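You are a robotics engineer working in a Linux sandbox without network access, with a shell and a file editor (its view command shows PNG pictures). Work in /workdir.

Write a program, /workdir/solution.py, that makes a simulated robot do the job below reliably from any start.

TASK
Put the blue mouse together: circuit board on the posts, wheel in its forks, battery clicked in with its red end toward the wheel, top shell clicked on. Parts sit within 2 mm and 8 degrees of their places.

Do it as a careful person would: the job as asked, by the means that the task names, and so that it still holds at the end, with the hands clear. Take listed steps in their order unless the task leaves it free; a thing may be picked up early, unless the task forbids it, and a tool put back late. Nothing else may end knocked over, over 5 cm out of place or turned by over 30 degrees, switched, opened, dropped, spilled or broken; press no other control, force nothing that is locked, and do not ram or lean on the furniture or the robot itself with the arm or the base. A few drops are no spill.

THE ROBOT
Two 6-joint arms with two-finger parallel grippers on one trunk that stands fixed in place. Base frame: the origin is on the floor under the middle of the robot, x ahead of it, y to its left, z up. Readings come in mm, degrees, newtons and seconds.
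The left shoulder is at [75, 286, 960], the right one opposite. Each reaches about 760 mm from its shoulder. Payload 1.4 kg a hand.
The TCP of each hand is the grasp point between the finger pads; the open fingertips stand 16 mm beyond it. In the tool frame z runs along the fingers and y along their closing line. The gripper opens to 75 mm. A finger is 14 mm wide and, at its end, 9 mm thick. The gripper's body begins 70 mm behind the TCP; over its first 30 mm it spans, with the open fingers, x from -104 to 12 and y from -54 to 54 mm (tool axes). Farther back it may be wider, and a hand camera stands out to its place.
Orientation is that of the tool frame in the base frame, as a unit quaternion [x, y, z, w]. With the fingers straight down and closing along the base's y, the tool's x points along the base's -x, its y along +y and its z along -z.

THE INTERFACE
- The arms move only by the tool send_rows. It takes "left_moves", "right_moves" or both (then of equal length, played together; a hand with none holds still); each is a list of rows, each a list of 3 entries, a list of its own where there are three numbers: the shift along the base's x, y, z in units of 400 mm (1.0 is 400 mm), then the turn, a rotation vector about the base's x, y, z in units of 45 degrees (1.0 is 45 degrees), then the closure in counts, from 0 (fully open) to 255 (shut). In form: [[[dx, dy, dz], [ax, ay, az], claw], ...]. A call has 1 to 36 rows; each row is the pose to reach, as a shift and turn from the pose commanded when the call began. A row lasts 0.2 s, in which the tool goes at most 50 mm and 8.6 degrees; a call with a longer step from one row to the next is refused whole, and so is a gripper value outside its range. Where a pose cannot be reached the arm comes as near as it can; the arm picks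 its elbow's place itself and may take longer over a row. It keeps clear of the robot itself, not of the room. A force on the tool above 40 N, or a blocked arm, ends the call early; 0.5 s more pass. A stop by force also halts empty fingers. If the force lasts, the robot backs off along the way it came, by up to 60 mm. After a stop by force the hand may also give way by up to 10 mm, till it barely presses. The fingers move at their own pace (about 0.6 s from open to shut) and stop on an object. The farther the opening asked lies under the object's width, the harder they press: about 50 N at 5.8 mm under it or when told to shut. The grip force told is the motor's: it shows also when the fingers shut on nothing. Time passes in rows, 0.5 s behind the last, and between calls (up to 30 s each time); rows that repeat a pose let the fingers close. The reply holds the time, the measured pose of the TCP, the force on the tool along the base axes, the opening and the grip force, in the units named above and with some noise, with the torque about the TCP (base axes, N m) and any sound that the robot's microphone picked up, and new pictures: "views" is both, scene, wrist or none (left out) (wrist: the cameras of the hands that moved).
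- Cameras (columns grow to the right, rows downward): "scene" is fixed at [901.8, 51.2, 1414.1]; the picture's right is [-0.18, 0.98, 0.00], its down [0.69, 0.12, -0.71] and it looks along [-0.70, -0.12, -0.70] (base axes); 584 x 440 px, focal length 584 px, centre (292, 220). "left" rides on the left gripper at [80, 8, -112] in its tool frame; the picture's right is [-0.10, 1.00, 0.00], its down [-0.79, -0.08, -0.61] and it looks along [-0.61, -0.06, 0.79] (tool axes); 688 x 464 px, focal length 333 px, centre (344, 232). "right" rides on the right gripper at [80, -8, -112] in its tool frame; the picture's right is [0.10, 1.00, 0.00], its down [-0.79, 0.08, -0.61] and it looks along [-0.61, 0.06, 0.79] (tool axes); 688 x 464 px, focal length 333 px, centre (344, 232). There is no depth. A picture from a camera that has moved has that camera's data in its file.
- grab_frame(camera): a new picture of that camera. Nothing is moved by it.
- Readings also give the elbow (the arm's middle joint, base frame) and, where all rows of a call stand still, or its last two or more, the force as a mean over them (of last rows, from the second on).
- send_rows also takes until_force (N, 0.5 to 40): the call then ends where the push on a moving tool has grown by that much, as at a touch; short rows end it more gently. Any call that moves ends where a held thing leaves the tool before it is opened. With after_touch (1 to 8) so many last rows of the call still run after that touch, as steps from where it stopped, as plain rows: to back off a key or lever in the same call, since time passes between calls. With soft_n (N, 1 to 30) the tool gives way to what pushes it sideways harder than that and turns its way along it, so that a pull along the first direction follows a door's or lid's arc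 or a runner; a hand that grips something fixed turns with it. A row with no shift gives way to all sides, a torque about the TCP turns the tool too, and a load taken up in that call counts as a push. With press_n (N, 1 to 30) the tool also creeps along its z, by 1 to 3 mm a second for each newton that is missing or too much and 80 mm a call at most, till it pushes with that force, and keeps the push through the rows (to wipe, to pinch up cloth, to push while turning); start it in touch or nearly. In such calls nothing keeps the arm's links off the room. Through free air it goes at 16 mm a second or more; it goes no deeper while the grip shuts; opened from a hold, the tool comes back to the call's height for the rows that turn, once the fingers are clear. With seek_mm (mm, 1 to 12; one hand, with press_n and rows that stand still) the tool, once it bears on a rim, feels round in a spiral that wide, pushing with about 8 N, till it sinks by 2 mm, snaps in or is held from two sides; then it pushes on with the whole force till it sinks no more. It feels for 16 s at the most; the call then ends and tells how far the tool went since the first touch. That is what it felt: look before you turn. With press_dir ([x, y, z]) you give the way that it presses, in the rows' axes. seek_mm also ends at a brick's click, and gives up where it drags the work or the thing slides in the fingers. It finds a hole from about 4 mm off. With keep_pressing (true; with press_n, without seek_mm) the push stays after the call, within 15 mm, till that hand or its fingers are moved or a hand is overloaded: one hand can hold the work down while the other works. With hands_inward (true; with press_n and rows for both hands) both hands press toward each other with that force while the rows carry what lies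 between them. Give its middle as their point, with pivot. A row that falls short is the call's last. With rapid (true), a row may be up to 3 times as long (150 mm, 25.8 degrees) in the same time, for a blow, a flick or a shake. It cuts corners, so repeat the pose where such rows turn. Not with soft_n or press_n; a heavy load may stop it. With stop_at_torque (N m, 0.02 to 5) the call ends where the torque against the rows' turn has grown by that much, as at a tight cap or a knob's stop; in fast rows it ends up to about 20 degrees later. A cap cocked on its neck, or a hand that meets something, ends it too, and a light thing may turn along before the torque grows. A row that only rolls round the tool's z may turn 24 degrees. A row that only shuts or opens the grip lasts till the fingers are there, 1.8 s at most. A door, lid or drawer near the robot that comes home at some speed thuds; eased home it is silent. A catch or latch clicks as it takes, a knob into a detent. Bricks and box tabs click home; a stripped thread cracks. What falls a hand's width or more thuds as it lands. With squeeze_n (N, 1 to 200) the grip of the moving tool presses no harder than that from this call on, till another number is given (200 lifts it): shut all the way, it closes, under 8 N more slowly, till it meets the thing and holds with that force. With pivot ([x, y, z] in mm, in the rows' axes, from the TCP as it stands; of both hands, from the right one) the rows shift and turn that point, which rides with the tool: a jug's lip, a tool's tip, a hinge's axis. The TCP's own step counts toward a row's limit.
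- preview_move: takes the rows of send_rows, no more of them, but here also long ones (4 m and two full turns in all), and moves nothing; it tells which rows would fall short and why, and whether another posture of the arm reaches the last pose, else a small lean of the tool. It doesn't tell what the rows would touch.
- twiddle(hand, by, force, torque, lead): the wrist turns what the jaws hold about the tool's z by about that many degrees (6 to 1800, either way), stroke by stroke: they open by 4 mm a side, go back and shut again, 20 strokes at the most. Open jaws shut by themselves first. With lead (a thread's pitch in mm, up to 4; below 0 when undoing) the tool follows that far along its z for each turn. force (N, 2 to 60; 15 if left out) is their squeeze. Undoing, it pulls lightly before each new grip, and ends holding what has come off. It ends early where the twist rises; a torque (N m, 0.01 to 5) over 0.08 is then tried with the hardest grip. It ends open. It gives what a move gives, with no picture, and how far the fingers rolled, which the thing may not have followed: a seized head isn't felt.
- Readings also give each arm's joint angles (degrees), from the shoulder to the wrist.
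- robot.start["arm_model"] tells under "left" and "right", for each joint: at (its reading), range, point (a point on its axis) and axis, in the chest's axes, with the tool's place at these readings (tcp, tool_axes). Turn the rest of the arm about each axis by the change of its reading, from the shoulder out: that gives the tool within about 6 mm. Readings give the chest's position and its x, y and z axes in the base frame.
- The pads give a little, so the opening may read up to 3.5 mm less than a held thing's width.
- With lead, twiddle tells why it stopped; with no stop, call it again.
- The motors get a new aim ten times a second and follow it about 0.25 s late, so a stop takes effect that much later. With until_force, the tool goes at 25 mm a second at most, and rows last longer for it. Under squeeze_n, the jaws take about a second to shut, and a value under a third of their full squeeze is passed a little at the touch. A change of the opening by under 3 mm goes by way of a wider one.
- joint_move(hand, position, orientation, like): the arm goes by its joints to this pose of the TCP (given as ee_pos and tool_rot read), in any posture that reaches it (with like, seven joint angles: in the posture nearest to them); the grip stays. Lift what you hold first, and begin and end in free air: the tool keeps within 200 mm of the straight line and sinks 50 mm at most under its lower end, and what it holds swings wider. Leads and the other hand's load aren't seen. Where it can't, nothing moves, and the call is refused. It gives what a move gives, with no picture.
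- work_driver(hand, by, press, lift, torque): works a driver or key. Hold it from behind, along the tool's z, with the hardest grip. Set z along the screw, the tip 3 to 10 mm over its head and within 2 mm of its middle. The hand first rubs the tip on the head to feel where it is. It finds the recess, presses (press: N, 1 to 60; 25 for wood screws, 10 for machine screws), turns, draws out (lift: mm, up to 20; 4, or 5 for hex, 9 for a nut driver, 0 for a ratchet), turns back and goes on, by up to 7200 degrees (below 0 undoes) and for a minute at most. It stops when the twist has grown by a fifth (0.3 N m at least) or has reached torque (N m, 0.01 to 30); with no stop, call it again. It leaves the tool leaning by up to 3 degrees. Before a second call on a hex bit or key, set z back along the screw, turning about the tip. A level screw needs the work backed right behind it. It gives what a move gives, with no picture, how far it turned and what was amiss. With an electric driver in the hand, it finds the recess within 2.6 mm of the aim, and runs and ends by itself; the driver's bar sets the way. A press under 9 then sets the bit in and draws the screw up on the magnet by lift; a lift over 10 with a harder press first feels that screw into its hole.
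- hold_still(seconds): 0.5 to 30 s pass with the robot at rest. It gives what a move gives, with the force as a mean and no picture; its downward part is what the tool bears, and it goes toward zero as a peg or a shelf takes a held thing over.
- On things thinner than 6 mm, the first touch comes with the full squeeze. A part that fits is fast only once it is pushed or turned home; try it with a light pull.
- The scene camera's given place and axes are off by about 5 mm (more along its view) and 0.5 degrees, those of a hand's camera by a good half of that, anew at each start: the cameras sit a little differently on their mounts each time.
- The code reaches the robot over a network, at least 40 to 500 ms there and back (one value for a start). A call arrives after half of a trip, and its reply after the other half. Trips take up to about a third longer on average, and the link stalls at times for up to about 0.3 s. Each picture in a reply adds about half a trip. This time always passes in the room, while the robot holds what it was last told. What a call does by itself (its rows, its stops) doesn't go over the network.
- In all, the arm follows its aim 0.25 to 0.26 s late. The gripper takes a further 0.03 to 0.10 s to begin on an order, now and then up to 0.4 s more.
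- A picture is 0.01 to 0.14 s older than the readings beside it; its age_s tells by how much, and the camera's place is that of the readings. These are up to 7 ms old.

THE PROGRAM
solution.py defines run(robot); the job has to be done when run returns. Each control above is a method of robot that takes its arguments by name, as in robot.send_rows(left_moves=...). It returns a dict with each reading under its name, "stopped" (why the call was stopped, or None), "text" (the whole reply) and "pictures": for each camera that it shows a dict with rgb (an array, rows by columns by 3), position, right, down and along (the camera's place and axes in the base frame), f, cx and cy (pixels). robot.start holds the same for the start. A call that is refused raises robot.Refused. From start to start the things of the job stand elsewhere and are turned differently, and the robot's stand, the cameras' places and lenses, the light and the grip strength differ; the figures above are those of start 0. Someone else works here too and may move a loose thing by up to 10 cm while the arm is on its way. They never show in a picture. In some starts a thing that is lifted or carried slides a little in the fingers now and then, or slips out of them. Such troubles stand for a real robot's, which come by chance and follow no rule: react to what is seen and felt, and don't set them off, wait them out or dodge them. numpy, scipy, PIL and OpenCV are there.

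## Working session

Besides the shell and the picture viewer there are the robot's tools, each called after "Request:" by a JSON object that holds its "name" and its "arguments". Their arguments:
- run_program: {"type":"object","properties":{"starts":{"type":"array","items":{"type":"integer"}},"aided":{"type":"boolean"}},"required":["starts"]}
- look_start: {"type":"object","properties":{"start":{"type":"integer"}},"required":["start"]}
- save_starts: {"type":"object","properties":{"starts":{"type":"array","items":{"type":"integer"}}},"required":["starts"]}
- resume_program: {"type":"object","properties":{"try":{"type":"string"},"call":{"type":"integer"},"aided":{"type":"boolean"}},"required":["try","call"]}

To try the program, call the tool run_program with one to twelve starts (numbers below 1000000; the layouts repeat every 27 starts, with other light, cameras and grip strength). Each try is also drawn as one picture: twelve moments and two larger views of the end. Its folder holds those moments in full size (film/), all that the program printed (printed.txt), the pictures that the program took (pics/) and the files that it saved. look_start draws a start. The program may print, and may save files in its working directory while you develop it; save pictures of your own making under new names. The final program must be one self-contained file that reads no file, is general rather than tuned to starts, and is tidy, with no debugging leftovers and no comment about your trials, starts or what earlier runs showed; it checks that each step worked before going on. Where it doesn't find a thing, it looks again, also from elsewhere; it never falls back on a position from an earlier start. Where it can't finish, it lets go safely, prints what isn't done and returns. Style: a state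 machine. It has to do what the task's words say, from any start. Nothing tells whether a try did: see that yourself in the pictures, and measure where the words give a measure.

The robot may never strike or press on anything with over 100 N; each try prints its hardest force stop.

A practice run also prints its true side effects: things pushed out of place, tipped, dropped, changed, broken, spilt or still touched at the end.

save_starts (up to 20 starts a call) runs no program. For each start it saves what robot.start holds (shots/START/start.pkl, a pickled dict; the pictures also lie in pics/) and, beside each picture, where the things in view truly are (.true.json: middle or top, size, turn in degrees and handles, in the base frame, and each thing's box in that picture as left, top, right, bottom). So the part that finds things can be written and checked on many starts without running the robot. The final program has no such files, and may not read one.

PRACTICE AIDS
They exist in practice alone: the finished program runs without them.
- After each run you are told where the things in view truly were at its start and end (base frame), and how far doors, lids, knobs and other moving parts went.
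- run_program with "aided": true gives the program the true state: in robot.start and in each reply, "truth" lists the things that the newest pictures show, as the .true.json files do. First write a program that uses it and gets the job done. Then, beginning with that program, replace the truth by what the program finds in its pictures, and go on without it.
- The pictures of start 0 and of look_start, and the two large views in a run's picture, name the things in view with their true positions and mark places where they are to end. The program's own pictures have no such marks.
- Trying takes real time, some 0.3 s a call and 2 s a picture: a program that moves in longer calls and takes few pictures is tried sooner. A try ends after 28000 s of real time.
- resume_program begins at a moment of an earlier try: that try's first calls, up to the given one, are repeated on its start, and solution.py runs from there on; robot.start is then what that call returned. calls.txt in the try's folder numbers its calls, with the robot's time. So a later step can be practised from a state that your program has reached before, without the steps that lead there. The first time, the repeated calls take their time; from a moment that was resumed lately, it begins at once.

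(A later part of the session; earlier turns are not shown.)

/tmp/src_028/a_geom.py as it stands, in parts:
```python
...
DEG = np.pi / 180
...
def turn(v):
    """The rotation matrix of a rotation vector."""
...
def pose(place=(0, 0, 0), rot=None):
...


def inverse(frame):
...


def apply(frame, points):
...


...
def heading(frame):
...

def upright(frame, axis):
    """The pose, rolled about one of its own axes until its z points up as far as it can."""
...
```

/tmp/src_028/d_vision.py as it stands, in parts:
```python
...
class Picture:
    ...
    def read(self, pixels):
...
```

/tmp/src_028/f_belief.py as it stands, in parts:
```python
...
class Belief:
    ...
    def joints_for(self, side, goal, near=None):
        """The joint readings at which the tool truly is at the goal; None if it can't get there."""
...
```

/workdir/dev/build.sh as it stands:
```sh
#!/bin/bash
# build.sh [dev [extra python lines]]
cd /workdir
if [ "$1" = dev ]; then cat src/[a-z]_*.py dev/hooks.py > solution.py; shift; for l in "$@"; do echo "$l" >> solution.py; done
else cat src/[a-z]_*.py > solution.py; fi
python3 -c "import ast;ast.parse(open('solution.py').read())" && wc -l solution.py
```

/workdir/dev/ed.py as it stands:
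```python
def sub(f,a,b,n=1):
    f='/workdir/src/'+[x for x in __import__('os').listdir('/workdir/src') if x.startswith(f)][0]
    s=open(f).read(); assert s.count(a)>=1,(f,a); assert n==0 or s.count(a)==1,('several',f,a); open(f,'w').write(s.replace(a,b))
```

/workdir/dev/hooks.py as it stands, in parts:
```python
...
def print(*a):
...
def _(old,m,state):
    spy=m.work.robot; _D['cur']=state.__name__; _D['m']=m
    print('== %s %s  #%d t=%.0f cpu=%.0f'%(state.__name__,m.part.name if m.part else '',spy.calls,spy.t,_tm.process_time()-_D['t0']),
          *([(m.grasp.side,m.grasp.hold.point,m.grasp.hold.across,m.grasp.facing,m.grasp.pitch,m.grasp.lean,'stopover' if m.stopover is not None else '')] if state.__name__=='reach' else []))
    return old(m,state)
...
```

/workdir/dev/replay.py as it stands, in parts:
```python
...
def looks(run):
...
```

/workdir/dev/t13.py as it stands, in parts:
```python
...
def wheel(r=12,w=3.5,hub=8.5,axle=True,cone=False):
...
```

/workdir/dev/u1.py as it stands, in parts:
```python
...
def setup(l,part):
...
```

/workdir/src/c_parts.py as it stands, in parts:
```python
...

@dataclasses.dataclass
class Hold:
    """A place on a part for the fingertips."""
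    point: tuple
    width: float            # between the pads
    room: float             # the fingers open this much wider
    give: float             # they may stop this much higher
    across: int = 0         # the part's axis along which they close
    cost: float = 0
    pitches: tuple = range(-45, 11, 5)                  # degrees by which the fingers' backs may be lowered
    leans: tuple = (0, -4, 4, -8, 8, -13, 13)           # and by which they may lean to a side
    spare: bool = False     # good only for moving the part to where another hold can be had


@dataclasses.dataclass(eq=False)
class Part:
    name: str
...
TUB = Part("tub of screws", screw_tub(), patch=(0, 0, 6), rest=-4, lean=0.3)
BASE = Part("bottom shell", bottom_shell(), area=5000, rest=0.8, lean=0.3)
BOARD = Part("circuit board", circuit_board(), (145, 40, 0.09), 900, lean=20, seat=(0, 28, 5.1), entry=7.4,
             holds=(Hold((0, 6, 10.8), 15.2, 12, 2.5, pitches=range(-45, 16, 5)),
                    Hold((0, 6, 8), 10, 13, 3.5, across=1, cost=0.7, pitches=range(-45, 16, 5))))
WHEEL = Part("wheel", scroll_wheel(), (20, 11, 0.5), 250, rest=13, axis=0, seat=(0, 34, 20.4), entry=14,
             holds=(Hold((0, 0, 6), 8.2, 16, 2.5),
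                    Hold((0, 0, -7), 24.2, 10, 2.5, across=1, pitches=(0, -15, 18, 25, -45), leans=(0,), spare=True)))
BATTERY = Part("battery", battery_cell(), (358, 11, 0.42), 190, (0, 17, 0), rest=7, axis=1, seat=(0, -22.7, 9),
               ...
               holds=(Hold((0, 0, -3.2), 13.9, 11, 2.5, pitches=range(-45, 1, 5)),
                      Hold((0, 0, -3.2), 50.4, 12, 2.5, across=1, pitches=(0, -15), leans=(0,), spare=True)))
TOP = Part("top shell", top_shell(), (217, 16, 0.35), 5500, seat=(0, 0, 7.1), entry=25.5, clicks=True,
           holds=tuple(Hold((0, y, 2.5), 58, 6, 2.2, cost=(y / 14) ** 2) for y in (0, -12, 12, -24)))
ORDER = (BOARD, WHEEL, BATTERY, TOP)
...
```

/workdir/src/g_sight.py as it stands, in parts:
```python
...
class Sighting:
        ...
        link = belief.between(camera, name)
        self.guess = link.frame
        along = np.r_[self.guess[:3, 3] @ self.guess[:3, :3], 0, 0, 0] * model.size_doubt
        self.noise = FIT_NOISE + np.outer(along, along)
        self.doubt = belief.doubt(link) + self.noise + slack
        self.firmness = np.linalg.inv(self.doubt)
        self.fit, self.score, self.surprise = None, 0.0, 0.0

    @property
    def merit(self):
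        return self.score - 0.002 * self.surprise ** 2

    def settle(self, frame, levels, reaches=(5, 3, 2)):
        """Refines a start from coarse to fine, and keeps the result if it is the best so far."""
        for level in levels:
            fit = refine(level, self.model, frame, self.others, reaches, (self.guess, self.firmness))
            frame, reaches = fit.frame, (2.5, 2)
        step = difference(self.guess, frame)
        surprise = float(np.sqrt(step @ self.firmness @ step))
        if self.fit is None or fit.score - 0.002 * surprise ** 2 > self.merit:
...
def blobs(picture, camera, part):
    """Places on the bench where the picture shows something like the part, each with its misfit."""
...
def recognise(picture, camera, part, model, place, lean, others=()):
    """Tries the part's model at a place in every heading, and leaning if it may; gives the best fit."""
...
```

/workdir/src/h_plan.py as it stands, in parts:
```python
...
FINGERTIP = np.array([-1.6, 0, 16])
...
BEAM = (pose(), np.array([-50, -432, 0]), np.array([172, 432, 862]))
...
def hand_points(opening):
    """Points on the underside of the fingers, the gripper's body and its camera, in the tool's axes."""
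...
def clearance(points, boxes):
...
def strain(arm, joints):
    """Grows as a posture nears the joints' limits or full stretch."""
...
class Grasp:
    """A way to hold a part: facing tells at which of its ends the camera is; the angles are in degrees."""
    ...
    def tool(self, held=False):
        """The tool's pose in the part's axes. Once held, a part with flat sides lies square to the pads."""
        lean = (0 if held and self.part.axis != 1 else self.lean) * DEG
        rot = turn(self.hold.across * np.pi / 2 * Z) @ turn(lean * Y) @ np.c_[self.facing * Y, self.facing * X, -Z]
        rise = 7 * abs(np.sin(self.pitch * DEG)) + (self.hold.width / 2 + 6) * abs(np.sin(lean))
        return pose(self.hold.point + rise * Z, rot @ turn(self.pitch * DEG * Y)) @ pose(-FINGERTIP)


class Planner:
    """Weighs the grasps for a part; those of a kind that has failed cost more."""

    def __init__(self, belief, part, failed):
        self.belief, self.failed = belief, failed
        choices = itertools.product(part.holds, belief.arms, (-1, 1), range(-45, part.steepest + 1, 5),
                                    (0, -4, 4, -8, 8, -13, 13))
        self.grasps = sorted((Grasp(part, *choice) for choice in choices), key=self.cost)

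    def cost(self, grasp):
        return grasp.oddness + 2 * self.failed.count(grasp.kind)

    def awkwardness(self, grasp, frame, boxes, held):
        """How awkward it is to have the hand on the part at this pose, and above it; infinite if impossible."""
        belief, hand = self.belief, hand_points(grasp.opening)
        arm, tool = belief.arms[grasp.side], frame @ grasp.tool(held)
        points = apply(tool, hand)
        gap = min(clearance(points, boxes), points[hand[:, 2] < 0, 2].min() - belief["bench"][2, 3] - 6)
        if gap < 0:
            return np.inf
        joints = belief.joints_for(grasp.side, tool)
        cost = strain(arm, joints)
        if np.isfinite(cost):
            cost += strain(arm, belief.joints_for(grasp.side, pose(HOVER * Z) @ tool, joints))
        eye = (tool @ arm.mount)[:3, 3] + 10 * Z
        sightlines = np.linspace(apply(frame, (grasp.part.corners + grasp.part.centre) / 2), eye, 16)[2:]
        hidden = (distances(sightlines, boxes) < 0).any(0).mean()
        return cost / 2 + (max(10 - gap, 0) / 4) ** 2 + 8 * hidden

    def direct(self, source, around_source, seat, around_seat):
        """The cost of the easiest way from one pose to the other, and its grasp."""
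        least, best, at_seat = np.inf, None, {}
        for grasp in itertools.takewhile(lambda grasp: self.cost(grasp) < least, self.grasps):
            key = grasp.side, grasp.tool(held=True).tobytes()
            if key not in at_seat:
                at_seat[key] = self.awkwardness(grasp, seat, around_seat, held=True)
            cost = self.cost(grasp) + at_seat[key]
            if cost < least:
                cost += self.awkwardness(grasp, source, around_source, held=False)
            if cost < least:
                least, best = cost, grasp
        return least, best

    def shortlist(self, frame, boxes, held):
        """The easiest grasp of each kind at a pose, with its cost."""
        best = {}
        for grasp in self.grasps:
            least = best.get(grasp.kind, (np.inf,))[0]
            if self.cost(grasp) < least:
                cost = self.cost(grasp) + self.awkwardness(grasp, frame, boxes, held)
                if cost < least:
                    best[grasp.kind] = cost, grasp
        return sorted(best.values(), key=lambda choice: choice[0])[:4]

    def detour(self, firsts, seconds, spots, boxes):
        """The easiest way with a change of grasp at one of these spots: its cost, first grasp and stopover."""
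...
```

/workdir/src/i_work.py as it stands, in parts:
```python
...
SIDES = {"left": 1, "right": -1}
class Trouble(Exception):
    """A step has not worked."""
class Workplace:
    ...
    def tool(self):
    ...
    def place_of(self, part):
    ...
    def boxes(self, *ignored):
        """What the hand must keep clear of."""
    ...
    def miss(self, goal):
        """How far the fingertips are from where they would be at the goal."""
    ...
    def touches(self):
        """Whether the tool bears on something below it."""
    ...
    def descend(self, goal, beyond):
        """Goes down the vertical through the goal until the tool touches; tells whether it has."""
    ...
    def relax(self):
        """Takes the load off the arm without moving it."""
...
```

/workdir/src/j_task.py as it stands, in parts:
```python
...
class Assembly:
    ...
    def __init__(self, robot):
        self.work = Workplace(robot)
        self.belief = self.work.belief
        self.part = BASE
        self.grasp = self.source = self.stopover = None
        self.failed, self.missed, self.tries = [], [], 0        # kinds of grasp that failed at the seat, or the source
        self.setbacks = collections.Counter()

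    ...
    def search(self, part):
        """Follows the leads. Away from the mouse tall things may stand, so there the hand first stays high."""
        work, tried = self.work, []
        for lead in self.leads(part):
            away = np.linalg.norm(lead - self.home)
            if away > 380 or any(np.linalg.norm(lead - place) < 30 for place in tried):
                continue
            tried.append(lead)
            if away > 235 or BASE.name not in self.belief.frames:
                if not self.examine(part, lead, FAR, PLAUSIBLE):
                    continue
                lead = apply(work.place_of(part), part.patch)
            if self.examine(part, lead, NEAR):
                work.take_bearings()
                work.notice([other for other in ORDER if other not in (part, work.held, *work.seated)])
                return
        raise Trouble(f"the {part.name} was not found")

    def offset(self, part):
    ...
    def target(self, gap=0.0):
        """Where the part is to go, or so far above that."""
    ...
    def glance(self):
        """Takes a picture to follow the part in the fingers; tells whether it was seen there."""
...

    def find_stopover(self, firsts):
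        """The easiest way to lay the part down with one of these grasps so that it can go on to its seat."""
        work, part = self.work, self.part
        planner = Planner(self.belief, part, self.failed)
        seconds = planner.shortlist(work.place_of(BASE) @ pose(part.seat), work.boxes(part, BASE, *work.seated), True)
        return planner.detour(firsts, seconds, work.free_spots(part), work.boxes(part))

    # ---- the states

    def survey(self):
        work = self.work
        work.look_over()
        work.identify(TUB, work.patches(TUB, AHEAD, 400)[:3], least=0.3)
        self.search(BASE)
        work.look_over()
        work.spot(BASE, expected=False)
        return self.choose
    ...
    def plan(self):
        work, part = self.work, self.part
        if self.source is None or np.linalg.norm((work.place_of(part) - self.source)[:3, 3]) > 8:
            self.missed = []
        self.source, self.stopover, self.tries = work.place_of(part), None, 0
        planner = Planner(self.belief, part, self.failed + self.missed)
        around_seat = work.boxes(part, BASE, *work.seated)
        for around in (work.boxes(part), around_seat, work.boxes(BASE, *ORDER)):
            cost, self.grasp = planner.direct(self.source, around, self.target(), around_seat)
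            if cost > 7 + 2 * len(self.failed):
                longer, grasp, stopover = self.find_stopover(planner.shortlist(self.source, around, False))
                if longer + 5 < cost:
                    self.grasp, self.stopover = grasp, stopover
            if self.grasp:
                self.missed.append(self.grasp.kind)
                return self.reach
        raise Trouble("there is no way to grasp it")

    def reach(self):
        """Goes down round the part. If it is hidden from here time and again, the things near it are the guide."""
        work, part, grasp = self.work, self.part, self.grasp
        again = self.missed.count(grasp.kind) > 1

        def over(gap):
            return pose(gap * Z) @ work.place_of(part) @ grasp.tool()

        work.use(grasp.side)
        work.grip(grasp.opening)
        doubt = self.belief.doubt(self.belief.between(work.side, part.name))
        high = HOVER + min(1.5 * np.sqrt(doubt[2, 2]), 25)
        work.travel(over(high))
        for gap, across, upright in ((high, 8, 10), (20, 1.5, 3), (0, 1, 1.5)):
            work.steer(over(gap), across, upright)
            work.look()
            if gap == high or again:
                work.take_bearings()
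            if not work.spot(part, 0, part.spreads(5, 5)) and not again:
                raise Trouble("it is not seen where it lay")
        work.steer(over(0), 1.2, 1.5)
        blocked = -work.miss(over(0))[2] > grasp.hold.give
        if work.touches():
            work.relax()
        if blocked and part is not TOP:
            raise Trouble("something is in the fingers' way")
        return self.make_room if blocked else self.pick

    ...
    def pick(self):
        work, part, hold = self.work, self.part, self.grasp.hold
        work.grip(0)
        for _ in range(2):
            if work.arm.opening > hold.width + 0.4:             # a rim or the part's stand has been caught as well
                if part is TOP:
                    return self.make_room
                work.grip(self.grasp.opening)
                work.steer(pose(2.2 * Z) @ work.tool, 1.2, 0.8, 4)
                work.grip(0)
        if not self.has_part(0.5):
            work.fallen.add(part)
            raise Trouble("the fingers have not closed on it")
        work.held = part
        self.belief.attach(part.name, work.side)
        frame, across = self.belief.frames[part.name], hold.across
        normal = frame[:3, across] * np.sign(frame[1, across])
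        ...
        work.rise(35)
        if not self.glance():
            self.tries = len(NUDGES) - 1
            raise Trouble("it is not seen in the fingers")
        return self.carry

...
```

```bash
cd /workdir/dev && cat > /tmp/e1.py <<'EOF'
from ed import sub
sub('c', '''    spare: bool = False     # good only for moving the part to where another hold can be had
''', '''    spare: bool = False     # round the part's middle: good only for moving it to where another hold can be had
''')
sub('c', '''Hold((0, 0, -7), 24.2, 10, 2.5, across=1, pitches=(0, -15, 18, 25, -45), leans=(0,), spare=True)))''',
 '''Hold((0, 0, 0), 24.2, 10, 2.5, across=1, pitches=range(-45, 26, 10), leans=(0,), spare=True)))''')
sub('c', '''Hold((0, 0, -3.2), 50.4, 12, 2.5, across=1, pitches=(0, -15), leans=(0,), spare=True)))''',
 '''Hold((0, 0, 0), 50.4, 12, 2.5, across=1, pitches=(0, -15), leans=(0,), spare=True)))''')
sub('h', '''    @property
    def kind(self):
        return self.hold.point, self.side, self.facing
''', '''    @property
    def kind(self):
        return self.hold, self.side, self.facing
''')
sub('h', '''        rise = 7 * abs(np.sin(self.pitch * DEG)) + (self.hold.width / 2 + 6) * abs(np.sin(lean))
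        return pose(self.hold.point + rise * Z, rot @ turn(self.pitch * DEG * Y)) @ pose(-FINGERTIP)
''', '''        rot = rot @ turn(self.pitch * DEG * Y)
        rise = 7 * abs(np.sin(self.pitch * DEG)) + (self.hold.width / 2 + 6) * abs(np.sin(lean))
        return pose(self.hold.point + (3.5 * rot[:, 2] if self.hold.spare else rise * Z), rot) @ pose(-FINGERTIP)
''')
sub('h', '''    """Weighs the grasps for a part; those of a kind that has failed cost more."""
''', '''    """Weighs the grasps for a part; those of a kind or with a hold that has failed cost more."""
''')
sub('h', '''        choices = itertools.product(part.holds, belief.arms, (-1, 1), range(-45, part.steepest + 1, 5),
                                    (0, -4, 4, -8, 8, -13, 13))
        self.grasps = sorted((Grasp(part, *choice) for choice in choices), key=self.cost)

    def cost(self, grasp):
        return grasp.oddness + 2 * self.failed.count(grasp.kind)
''', '''        self.grasps = sorted((Grasp(part, hold, *choice) for hold in part.holds for choice in
                              itertools.product(belief.arms, (-1, 1), hold.pitches, hold.leans)), key=self.cost)
        self.proper = [grasp for grasp in self.grasps if not grasp.hold.spare]

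    def cost(self, grasp):
        return grasp.oddness + 2 * self.failed.count(grasp.kind) + 6 * self.failed.count(grasp.hold)
''')
sub('h', '''        gap = min(clearance(points, boxes), points[hand[:, 2] < 0, 2].min() - belief["bench"][2, 3] - 6)
        if gap < 0:
''', '''        heights = points[:, 2] - belief["bench"][2, 3]
        gap = min(clearance(points, boxes), heights[hand[:, 2] < 0].min() - 6)
        if gap < 0 or heights.min() < -5:
''')
sub('h', 'self.cost(grasp) < least, self.grasps):', 'self.cost(grasp) < least, self.proper):')
sub('h', '''        for grasp in self.grasps:
            least = best''', '''        for grasp in self.proper if held else self.grasps:
            least = best''')
sub('c', '''@dataclasses.dataclass
class Hold:''', '''@dataclasses.dataclass(eq=False)
class Hold:''')

sub('j', '''        self.failed, self.missed, self.tries = [], [], 0        # kinds of grasp that failed at the seat, or the source
''', '''        self.failed, self.missed, self.tries = [], [], 0        # what has failed at the seat, and at the source
''')
sub('j', '''    # ---- the states
''', '''    def ways(self):
        """Grasps for the part as it lies, each with its stopover or none, ever less wary of the things near it."""
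        work, part = self.work, self.part
        planner = Planner(self.belief, part, self.failed + self.missed)
        seat, around_seat = work.place_of(BASE) @ pose(part.seat), work.boxes(part, BASE, *work.seated)
        for around in (work.boxes(part), around_seat, work.boxes(BASE, *ORDER)):
            (cost, grasp), stopover = planner.direct(self.source, around, seat, around_seat), None
            if cost > 7 + 2 * len(self.failed):
                longer, *detour = self.find_stopover(planner.shortlist(self.source, around, False))
                if longer + 5 < cost:
                    grasp, stopover = detour
            if grasp:
                yield grasp, stopover
                if grasp.hold not in self.missed:
                    return

    # ---- the states
''')
sub('j', '''        self.source, self.stopover, self.tries = work.place_of(part), None, 0
        planner = Planner(self.belief, part, self.failed + self.missed)
        around_seat = work.boxes(part, BASE, *work.seated)
        for around in (work.boxes(part), around_seat, work.boxes(BASE, *ORDER)):
            cost, self.grasp = planner.direct(self.source, around, self.target(), around_seat)
            if cost > 7 + 2 * len(self.failed):
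                longer, grasp, stopover = self.find_stopover(planner.shortlist(self.source, around, False))
                if longer + 5 < cost:
                    self.grasp, self.stopover = grasp, stopover
            if self.grasp:
                self.missed.append(self.grasp.kind)
                return self.reach
        raise Trouble("there is no way to grasp it")
''', '''        self.source, self.tries = work.place_of(part), 0
        self.grasp, self.stopover = min(self.ways(), key=lambda way: self.missed.count(way[0].hold),
                                        default=(None, None))
        if not self.grasp:
            raise Trouble("there is no way to grasp it")
        self.missed.append(self.grasp.kind)
        return self.reach
''')
sub('j', '''        blocked = -work.miss(over(0))[2] > grasp.hold.give
        if work.touches():
            work.relax()
        if blocked and part is not TOP:
            raise''', '''        blocked = work.descend(over(0), -grasp.hold.give) and -work.miss(over(0))[2] > grasp.hold.give
        if work.touches():
            work.relax()
        if blocked and part is not TOP:
            self.missed.append(grasp.hold)
            work.fallen.add(part)
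            raise''')
sub('j', '''        if not self.glance():
            self.tries''', '''        if not self.glance() and self.stopover is None:
            self.tries''')
sub('j', '''        raise Trouble(f"the {part.name} was not found")
''', '''        work.fallen |= {part} - {BASE}
        raise Trouble(f"the {part.name} was not found")
''')
EOF
python3 /tmp/e1.py; sed -i 's/m.grasp.hold.point,m.grasp.hold.across/m.grasp.hold.point,m.grasp.hold.across,m.grasp.hold.spare/' hooks.py; cd ..; dev/build.sh dev "DROP=('wheel','battery')" "PATIENCE=8"; grep -n "fallen" src/*; cat dev/replay.py; cat dev/u8.py; ls runs | tail -8
```

```text
1991 solution.py
src/i_work.py:21:        self.known, self.fallen, self.parked = set(), set(), set()
src/i_work.py:99:        lean = 20 if part in self.fallen else part.lean
src/i_work.py:116:        rest = -min(part.model.points @ frame[2, :3]) if part in self.fallen else part.rest
src/i_work.py:119:        rise = 0.3 if part is BASE else 8 if part in self.fallen else 1 + 0.15 * lean
src/j_task.py:228:            work.fallen.add(part)
src/j_task.py:323:        work.fallen.update(doubtful)
src/j_task.py:344:            work.fallen.add(part)
from lib import *
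import io
class _Spy: pass
class _U(pickle.Unpickler):
    def persistent_load(s,k):
        if k in('spy','none'): return None
        if k.startswith('cls:'): return globals()[k[4:]]
        return next(p for p in PART.values() if 'part:'+p.name==k)
def looks(run):
    L=load(run); out={}
    for l in L['looks']:
        l['belief'],l['known']=_U(io.BytesIO(l['belief'])).load(); l['pic']=Picture(l['raw']); out[l['call']]=l
    return out
def d6(a,b): return difference(a,b)*[1,1,1,57.3,57.3,57.3]
from u1 import *
import re,time
ims=[]
for st in (54,57,59,62,64,66):
    run='027_start%d'%st; L=looks(run); txt=open(glob.glob('../runs/'+run+'/detail.txt')[0]).read()
    c0=int(re.search(r'DROPPED wheel.*?== find wheel  #(\d+)',txt,re.S).group(1))
    cs=[c for c in L if c>c0 and L[c]['state']=='find']; n=0
    for c in cs:
        l=L[c]; b=l['belief']; cam=b[l['camera']]; home=b[BASE.name][:3,3]
        bl=[x for x in blobs(l['pic'],cam,WHEEL) if np.linalg.norm(x[1]-home)<100]
        if not bl or n>=6: continue
        p=min(bl,key=lambda x:x[0])[1]; u=l['pic'].project(apply(inverse(cam),p))
        others=setup(l,WHEEL)[5]; t=time.time()
        f=recognise(l['pic'],cam,WHEEL,WHEEL.model,p,20,others); F=inverse(b[BASE.name])@cam@f.frame
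        print(st,c,'%.2f n%d'%(f.score,f.count),F[:3,3],F[:3,0]*np.sign(F[2,0]),'range %.0f'%f.frame[2,3],'%.1fs'%(time.time()-t))
        ims.append(label(overlay(l['pic'],[(WHEEL.model,f.frame)],3,u,(220,200)),'%d #%d %.2f'%(st,c,f.score))); n+=1
sheet(ims,7,'a')
029_start101
029_start109
030_start54
030_start57
030_start59
030_start62
030_start64
030_start66Traceback (most recent call last):
  File "/tmp/e1.py", line 1, in <module>
    from ed import sub
ModuleNotFoundError: No module named 'ed'
```

```bash
cd /workdir/dev && PYTHONPATH=. python3 /tmp/e1.py; cd ..; dev/build.sh dev "DROP=('wheel','battery')" "PATIENCE=8"; grep -n "fallen" src/*; cat dev/lib.py
```

```text
2006 solution.py
src/i_work.py:21:        self.known, self.fallen, self.parked = set(), set(), set()
src/i_work.py:99:        lean = 20 if part in self.fallen else part.lean
src/i_work.py:116:        rest = -min(part.model.points @ frame[2, :3]) if part in self.fallen else part.rest
src/i_work.py:119:        rise = 0.3 if part is BASE else 8 if part in self.fallen else 1 + 0.15 * lean
src/j_task.py:83:        work.fallen |= {part} - {BASE}
src/j_task.py:216:            work.fallen.add(part)
src/j_task.py:241:            work.fallen.add(part)
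src/j_task.py:336:        work.fallen.update(doubtful)
src/j_task.py:357:            work.fallen.add(part)
import glob as _g
for _f in sorted(_g.glob('/workdir/src/[a-z]_*.py')): exec(compile(open(_f).read(),_f,'exec'))
from tools import *
np.set_printoptions(precision=2,suppress=True,linewidth=170)
class Fake:
    def __init__(s,start): s.start=start
def shot(i): return pickle.load(open(f'/workdir/shots/{i}/start.pkl','rb'))
import json
NAMES={'mouse circuit board':'board','orange scroll wheel':'wheel','mouse battery':'battery','blue top shell':'top','mouse bottom shell':'base','shallow service tray':'tray'}
def truth(i):
    th={}
    for c in ('left','right','scene'):
        for t in json.load(open(f'/workdir/shots/{i}/pics/000_{c}.true.json'))['things']:
            if t['name'] in NAMES: th[NAMES[t['name']]]=t
    w=th['wheel']; B=pose(w['centre'],turn(w['yaw']*DEG*Z))@pose([70,-35,-13])
    out=dict(base=B,wheel=B@pose([-70,35,13]),battery=B@pose([72,0,7]),top=B@pose([135,0,0]),tub=B@pose([-62,188,-4]))
    if 'top' in th: out['top']=pose(np.array(th['top']['centre'])-[0,0,14],turn(th['top']['yaw']*DEG*Z))
    b=th['board']; out['board']=pose(b['centre'],turn(b['yaw']*DEG*Z))@pose([0,0,-9]); out['tilt']=b['tilt']
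    return out
def overlay(pic,placed,s=2,centre=None,box=None,gamma=.75,spacing=2.0):
    im0=(255*(pic.rgb[:,:,::-1]/255.)**gamma).astype(np.uint8)
    if centre is None: lo=np.array([0.,0]); size=pic.size*s
    else: lo=np.asarray(centre)-np.array(box)/2/s; size=np.array(box)
    im=cv2.warpAffine(im0,np.array([[s,0,-lo[0]*s],[0,s,-lo[1]*s]]),tuple(int(v) for v in size),flags=cv2.INTER_CUBIC)
    for k,(m,f) in enumerate(placed):
        e=Edges(pic,m,f,placed[:k]+placed[k+1:],spacing=spacing)
        if not len(e): continue
        e.scan(3); w=e.match(np.zeros(len(e)),1.2)[1]
        for u,ww in zip((e.pixels-lo)*s,w): cv2.circle(im,tuple(np.round(u*8).astype(int)),6,(0,255,0) if ww>0.2 else (0,0,255),-1,cv2.LINE_AA,3)
    return im
PART=dict(base=BASE,board=BOARD,wheel=WHEEL,battery=BATTERY,top=TOP)
```

```bash
cd /workdir/dev && cat > u9.py <<'EOF'
from u1 import *
import re,time
for st in (54,57,59,62,64,66):
    run='027_start%d'%st; L=looks(run); txt=open(glob.glob('../runs/'+run+'/detail.txt')[0]).read()
    c0=int(re.search(r'DROPPED wheel.*?== find wheel  #(\d+)',txt,re.S).group(1))
    cs=[c for c in L if c>c0 and L[c]['state']=='find']; best=None
    for c in cs[:8]:
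        l=L[c]; b=l['belief']; cam=b[l['camera']]; home=b[BASE.name][:3,3]
        bl=[x for x in blobs(l['pic'],cam,WHEEL) if np.linalg.norm(x[1]-home)<100]
        if not bl: continue
        p=min(bl,key=lambda x:x[0])[1]
        f=recognise(l['pic'],cam,WHEEL,WHEEL.model,p,20,setup(l,WHEEL)[5])
        if f.frame[2,3]<260 and (best is None or f.score>best[0].score): best=f,l,cam
    f,l,cam=best; b=l['belief']; frame=upright(cam@f.frame,0); level=b['bench'][2,3]
    frame[2,3]=level-min(WHEEL.model.points@frame[2,:3])
    rel=inverse(b[BASE.name])@frame
    print(st,'%.2f'%f.score,rel[:3,3],'axle',rel[:3,0],'up',rel[:3,2])
    known=[p for p in (TUB,BASE,*ORDER) if p.name in l['known'] and p is not WHEEL]
    box=lambda *ign:[BEAM]+[(b[p.name],p.low,p.high) for p in known if p not in ign]
    P=Planner(b,WHEEL,[]); seat=b[BASE.name]@pose(WHEEL.seat)
    say=lambda c,g: '%s%s f%d p%d l%d c%.1f'%(g.side,' tread' if g.hold.spare else '',g.facing,g.pitch,g.lean,c) if g else 'NONE'
    for around in (box(),box(BASE,BOARD)):
        t=time.time()
        c,g=P.direct(frame,around,seat,box(BASE,BOARD)); fs=P.shortlist(frame,around,False)
        print('   direct',say(c,g),'| firsts',[say(*x) for x in fs])
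        c,g,fr=P.detour(fs,P.shortlist(seat,box(BASE,BOARD),True),apply(b[BASE.name],[(-75,-30,12),(-120,-20,12)]),box())
        print('   detour',say(c,g),'%.1fs'%(time.time()-t))
EOF
python3 u9.py
```

```text
54 0.89 [-34.69  36.21   8.08] axle [ 0.49 -0.03 -0.87] up [ 0.87 -0.05  0.49]
   direct NONE | firsts []
   detour NONE 1.8s
   direct right f-1 p-5 l-13 c8.6 | firsts ['right tread f-1 p25 l0 c1.9', 'right tread f1 p-45 l0 c6.8', 'right f-1 p-5 l-13 c8.6']
   detour right tread f-1 p25 l0 c3.4 2.8s
57 0.89 [-39.67  40.48   7.81] axle [ 0.41  0.1  -0.91] up [0.88 0.22 0.42]
   direct NONE | firsts []
   detour NONE 2.2s
   direct NONE | firsts []
   detour NONE 2.0s
59 0.72 [-31.25  42.19   8.53] axle [ 0.49 -0.1  -0.87] up [ 0.85 -0.19  0.5 ]
   direct NONE | firsts []
   detour NONE 1.6s
   direct right f-1 p-5 l-8 c7.8 | firsts ['right tread f-1 p25 l0 c1.9', 'left tread f1 p-45 l0 c6.9', 'right tread f1 p-45 l0 c7.0', 'right f-1 p0 l-8 c7.5']
   detour left tread f1 p-45 l0 c6.9 2.9s
62 0.80 [-48.45 -34.97   7.84] axle [-0.34  0.23 -0.91] up [-0.75  0.52  0.41]
   direct NONE | firsts []
   detour NONE 1.4s
   direct NONE | firsts ['left tread f-1 p25 l0 c1.9']
   detour left tread f-1 p25 l0 c3.3 1.6s
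64 0.79 [-55.84  37.26  10.82] axle [-0.8  -0.01 -0.6 ] up [-0.6 -0.   0.8]
   direct left f-1 p10 l0 c1.8 | firsts ['left tread f-1 p-5 l0 c0.1', 'left f1 p-10 l0 c0.8', 'left f-1 p10 l0 c1.5', 'right f1 p-40 l0 c5.6']
   detour left tread f-1 p-5 l0 c0.1 3.2s
   direct left f-1 p10 l0 c1.8 | firsts ['left tread f-1 p-5 l0 c0.1', 'left f1 p-10 l0 c0.8', 'left f-1 p10 l0 c1.5', 'right f1 p-40 l0 c5.6']
   detour left tread f-1 p-5 l0 c0.1 3.1s
66 0.87 [-38.    37.98   7.92] axle [ 0.43 -0.06 -0.9 ] up [ 0.89 -0.13  0.43]
   direct NONE | firsts []
   detour NONE 1.9s
   direct right f-1 p-10 l-13 c15.8 | firsts ['right tread f-1 p25 l0 c2.9', 'right tread f1 p-45 l0 c7.7', 'right f-1 p-10 l-13 c14.5']
   detour right tread f-1 p25 l0 c4.7 2.0s
```

```bash
cd /workdir/dev && cat >> u9.py <<'EOF'
    if st in (57,62,54):
      print(b[BASE.name][:3,3],heading(b[BASE.name])/DEG,[p.name for p in known])
      for side in SIDES:
        for facing in (-1,1):
            row=''
            for pitch in range(-65,46,10):
                g=Grasp(WHEEL,WHEEL.holds[1],side,facing,pitch,0); tool=frame@g.tool(); hand=hand_points(g.opening); pts=apply(tool,hand)
                c=[clearance(pts,[x]) for x in box()]; low=pts[hand[:,2]<0,2].min()-level-6
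                s=strain(b.arms[side],b.joints_for(side,tool)); a=P.awkwardness(g,frame,box(),False)
                row+=' %9s'%('%.1f'%a if np.isfinite(a) else ('b%d%.0f'%(np.argmin(c),min(c)) if min(c)<0 else '')+('f' if low<0 else '')+('F' if pts[:,2].min()<level-5 else '')+('r' if not np.isfinite(s) else ''))
            print('%5s %2d'%(side,facing),row)
EOF
python3 u9.py | grep -v "direct\|detour"
```

```text
54 0.89 [-34.69  36.21   8.08] axle [ 0.49 -0.03 -0.87] up [ 0.87 -0.05  0.49]
[380.77 -23.97 769.2 ] -45.40491540225146 ['tub of screws', 'bottom shell', 'circuit board', 'battery', 'top shell']
 left -1    b3-6fFr   b2-7fFr   b3-7fFr   b2-6fFr   b3-7fFr   b2-7fFr   b3-7fFr    b2-5fr     b2-5r     b2-5r     b2-3r     b2-1r
 left  1       b3-5      b3-7     b2-6r     b2-6r   b3-6fFr   b3-6fFr   b3-7fFr   b2-7fFr   b3-7fFr   b2-7fFr   b3-7fFr   b2-7fFr
right -1    b3-6fFr   b2-7fFr   b3-7fFr   b2-6fFr   b3-7fFr   b2-7fFr   b3-7fFr     b2-5f      b2-5      b2-5      b2-3      b2-1
right  1       b3-5      b3-7      b2-6      b2-6    b3-6fF    b3-6fF    b3-7fF   b2-7fFr   b3-7fFr   b2-7fFr   b3-7fFr   b2-7fFr
57 0.89 [-39.67  40.48   7.81] axle [ 0.41  0.1  -0.91] up [0.88 0.22 0.42]
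[432.84  51.96 768.93] -44.39595530537848 ['tub of screws', 'bottom shell', 'circuit board', 'battery', 'top shell']
 left -1    b3-8fFr   b3-9fFr   b3-6fFr   b3-7fFr   b3-6fFr   b3-7fFr   b3-6fFr   b3-7fFr     b5-9r     b2-6r     b2-4r     b2-2r
 left  1       b3-7      b3-6     b2-6r    b3-8fr   b3-9fFr   b3-7fFr   b3-6fFr   b3-9fFr   b2-6fFr   b3-8fFr   b2-6fFr   b2-4fFr
right -1    b3-8fFr   b3-9fFr   b3-6fFr   b3-7fFr   b3-6fFr   b3-7fFr   b3-6fFr   b3-7fFr     b5-9r     b2-6r     b2-4r     b2-2r
right  1      b3-7r     b3-6r     b2-6r    b3-8fr   b3-9fFr   b3-7fFr   b3-6fFr   b3-9fFr   b2-6fFr   b3-8fFr   b2-6fFr   b2-4fFr
59 0.72 [-31.25  42.19   8.53] axle [ 0.49 -0.1  -0.87] up [ 0.85 -0.19  0.5 ]
62 0.80 [-48.45 -34.97   7.84] axle [-0.34  0.23 -0.91] up [-0.75  0.52  0.41]
[404.2   15.35 766.18] -44.981273387796946 ['tub of screws', 'bottom shell', 'circuit board', 'battery', 'top shell']
 left -1    b2-1fFr   b2-1fFr   b2-0fFr       fFr       fFr       fFr    b2-0fF    b2-1fF      b2-1      b2-2      b2-2      b2-2
 left  1      b2-1r     b2-2r     b2-2r    b2-2fr   b2-2fFr   b2-1fFr   b2-1fFr   b2-0fFr       fFr       fFr       fFr   b2-0fFr
right -1    b2-1fFr   b2-1fFr   b2-0fFr       fFr       fFr       fFr   b2-0fFr   b2-1fFr     b2-1r     b2-2r     b2-2r     b2-2r
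right  1       b2-1      b2-2      b2-2    b2-2fr   b2-2fFr   b2-1fFr   b2-1fFr   b2-0fFr       fFr       fFr       fFr   b2-0fFr
64 0.79 [-55.84  37.26  10.82] axle [-0.8  -0.01 -0.6 ] up [-0.6 -0.   0.8]
66 0.87 [-38.    37.98   7.92] axle [ 0.43 -0.06 -0.9 ] up [ 0.89 -0.13  0.43]
```

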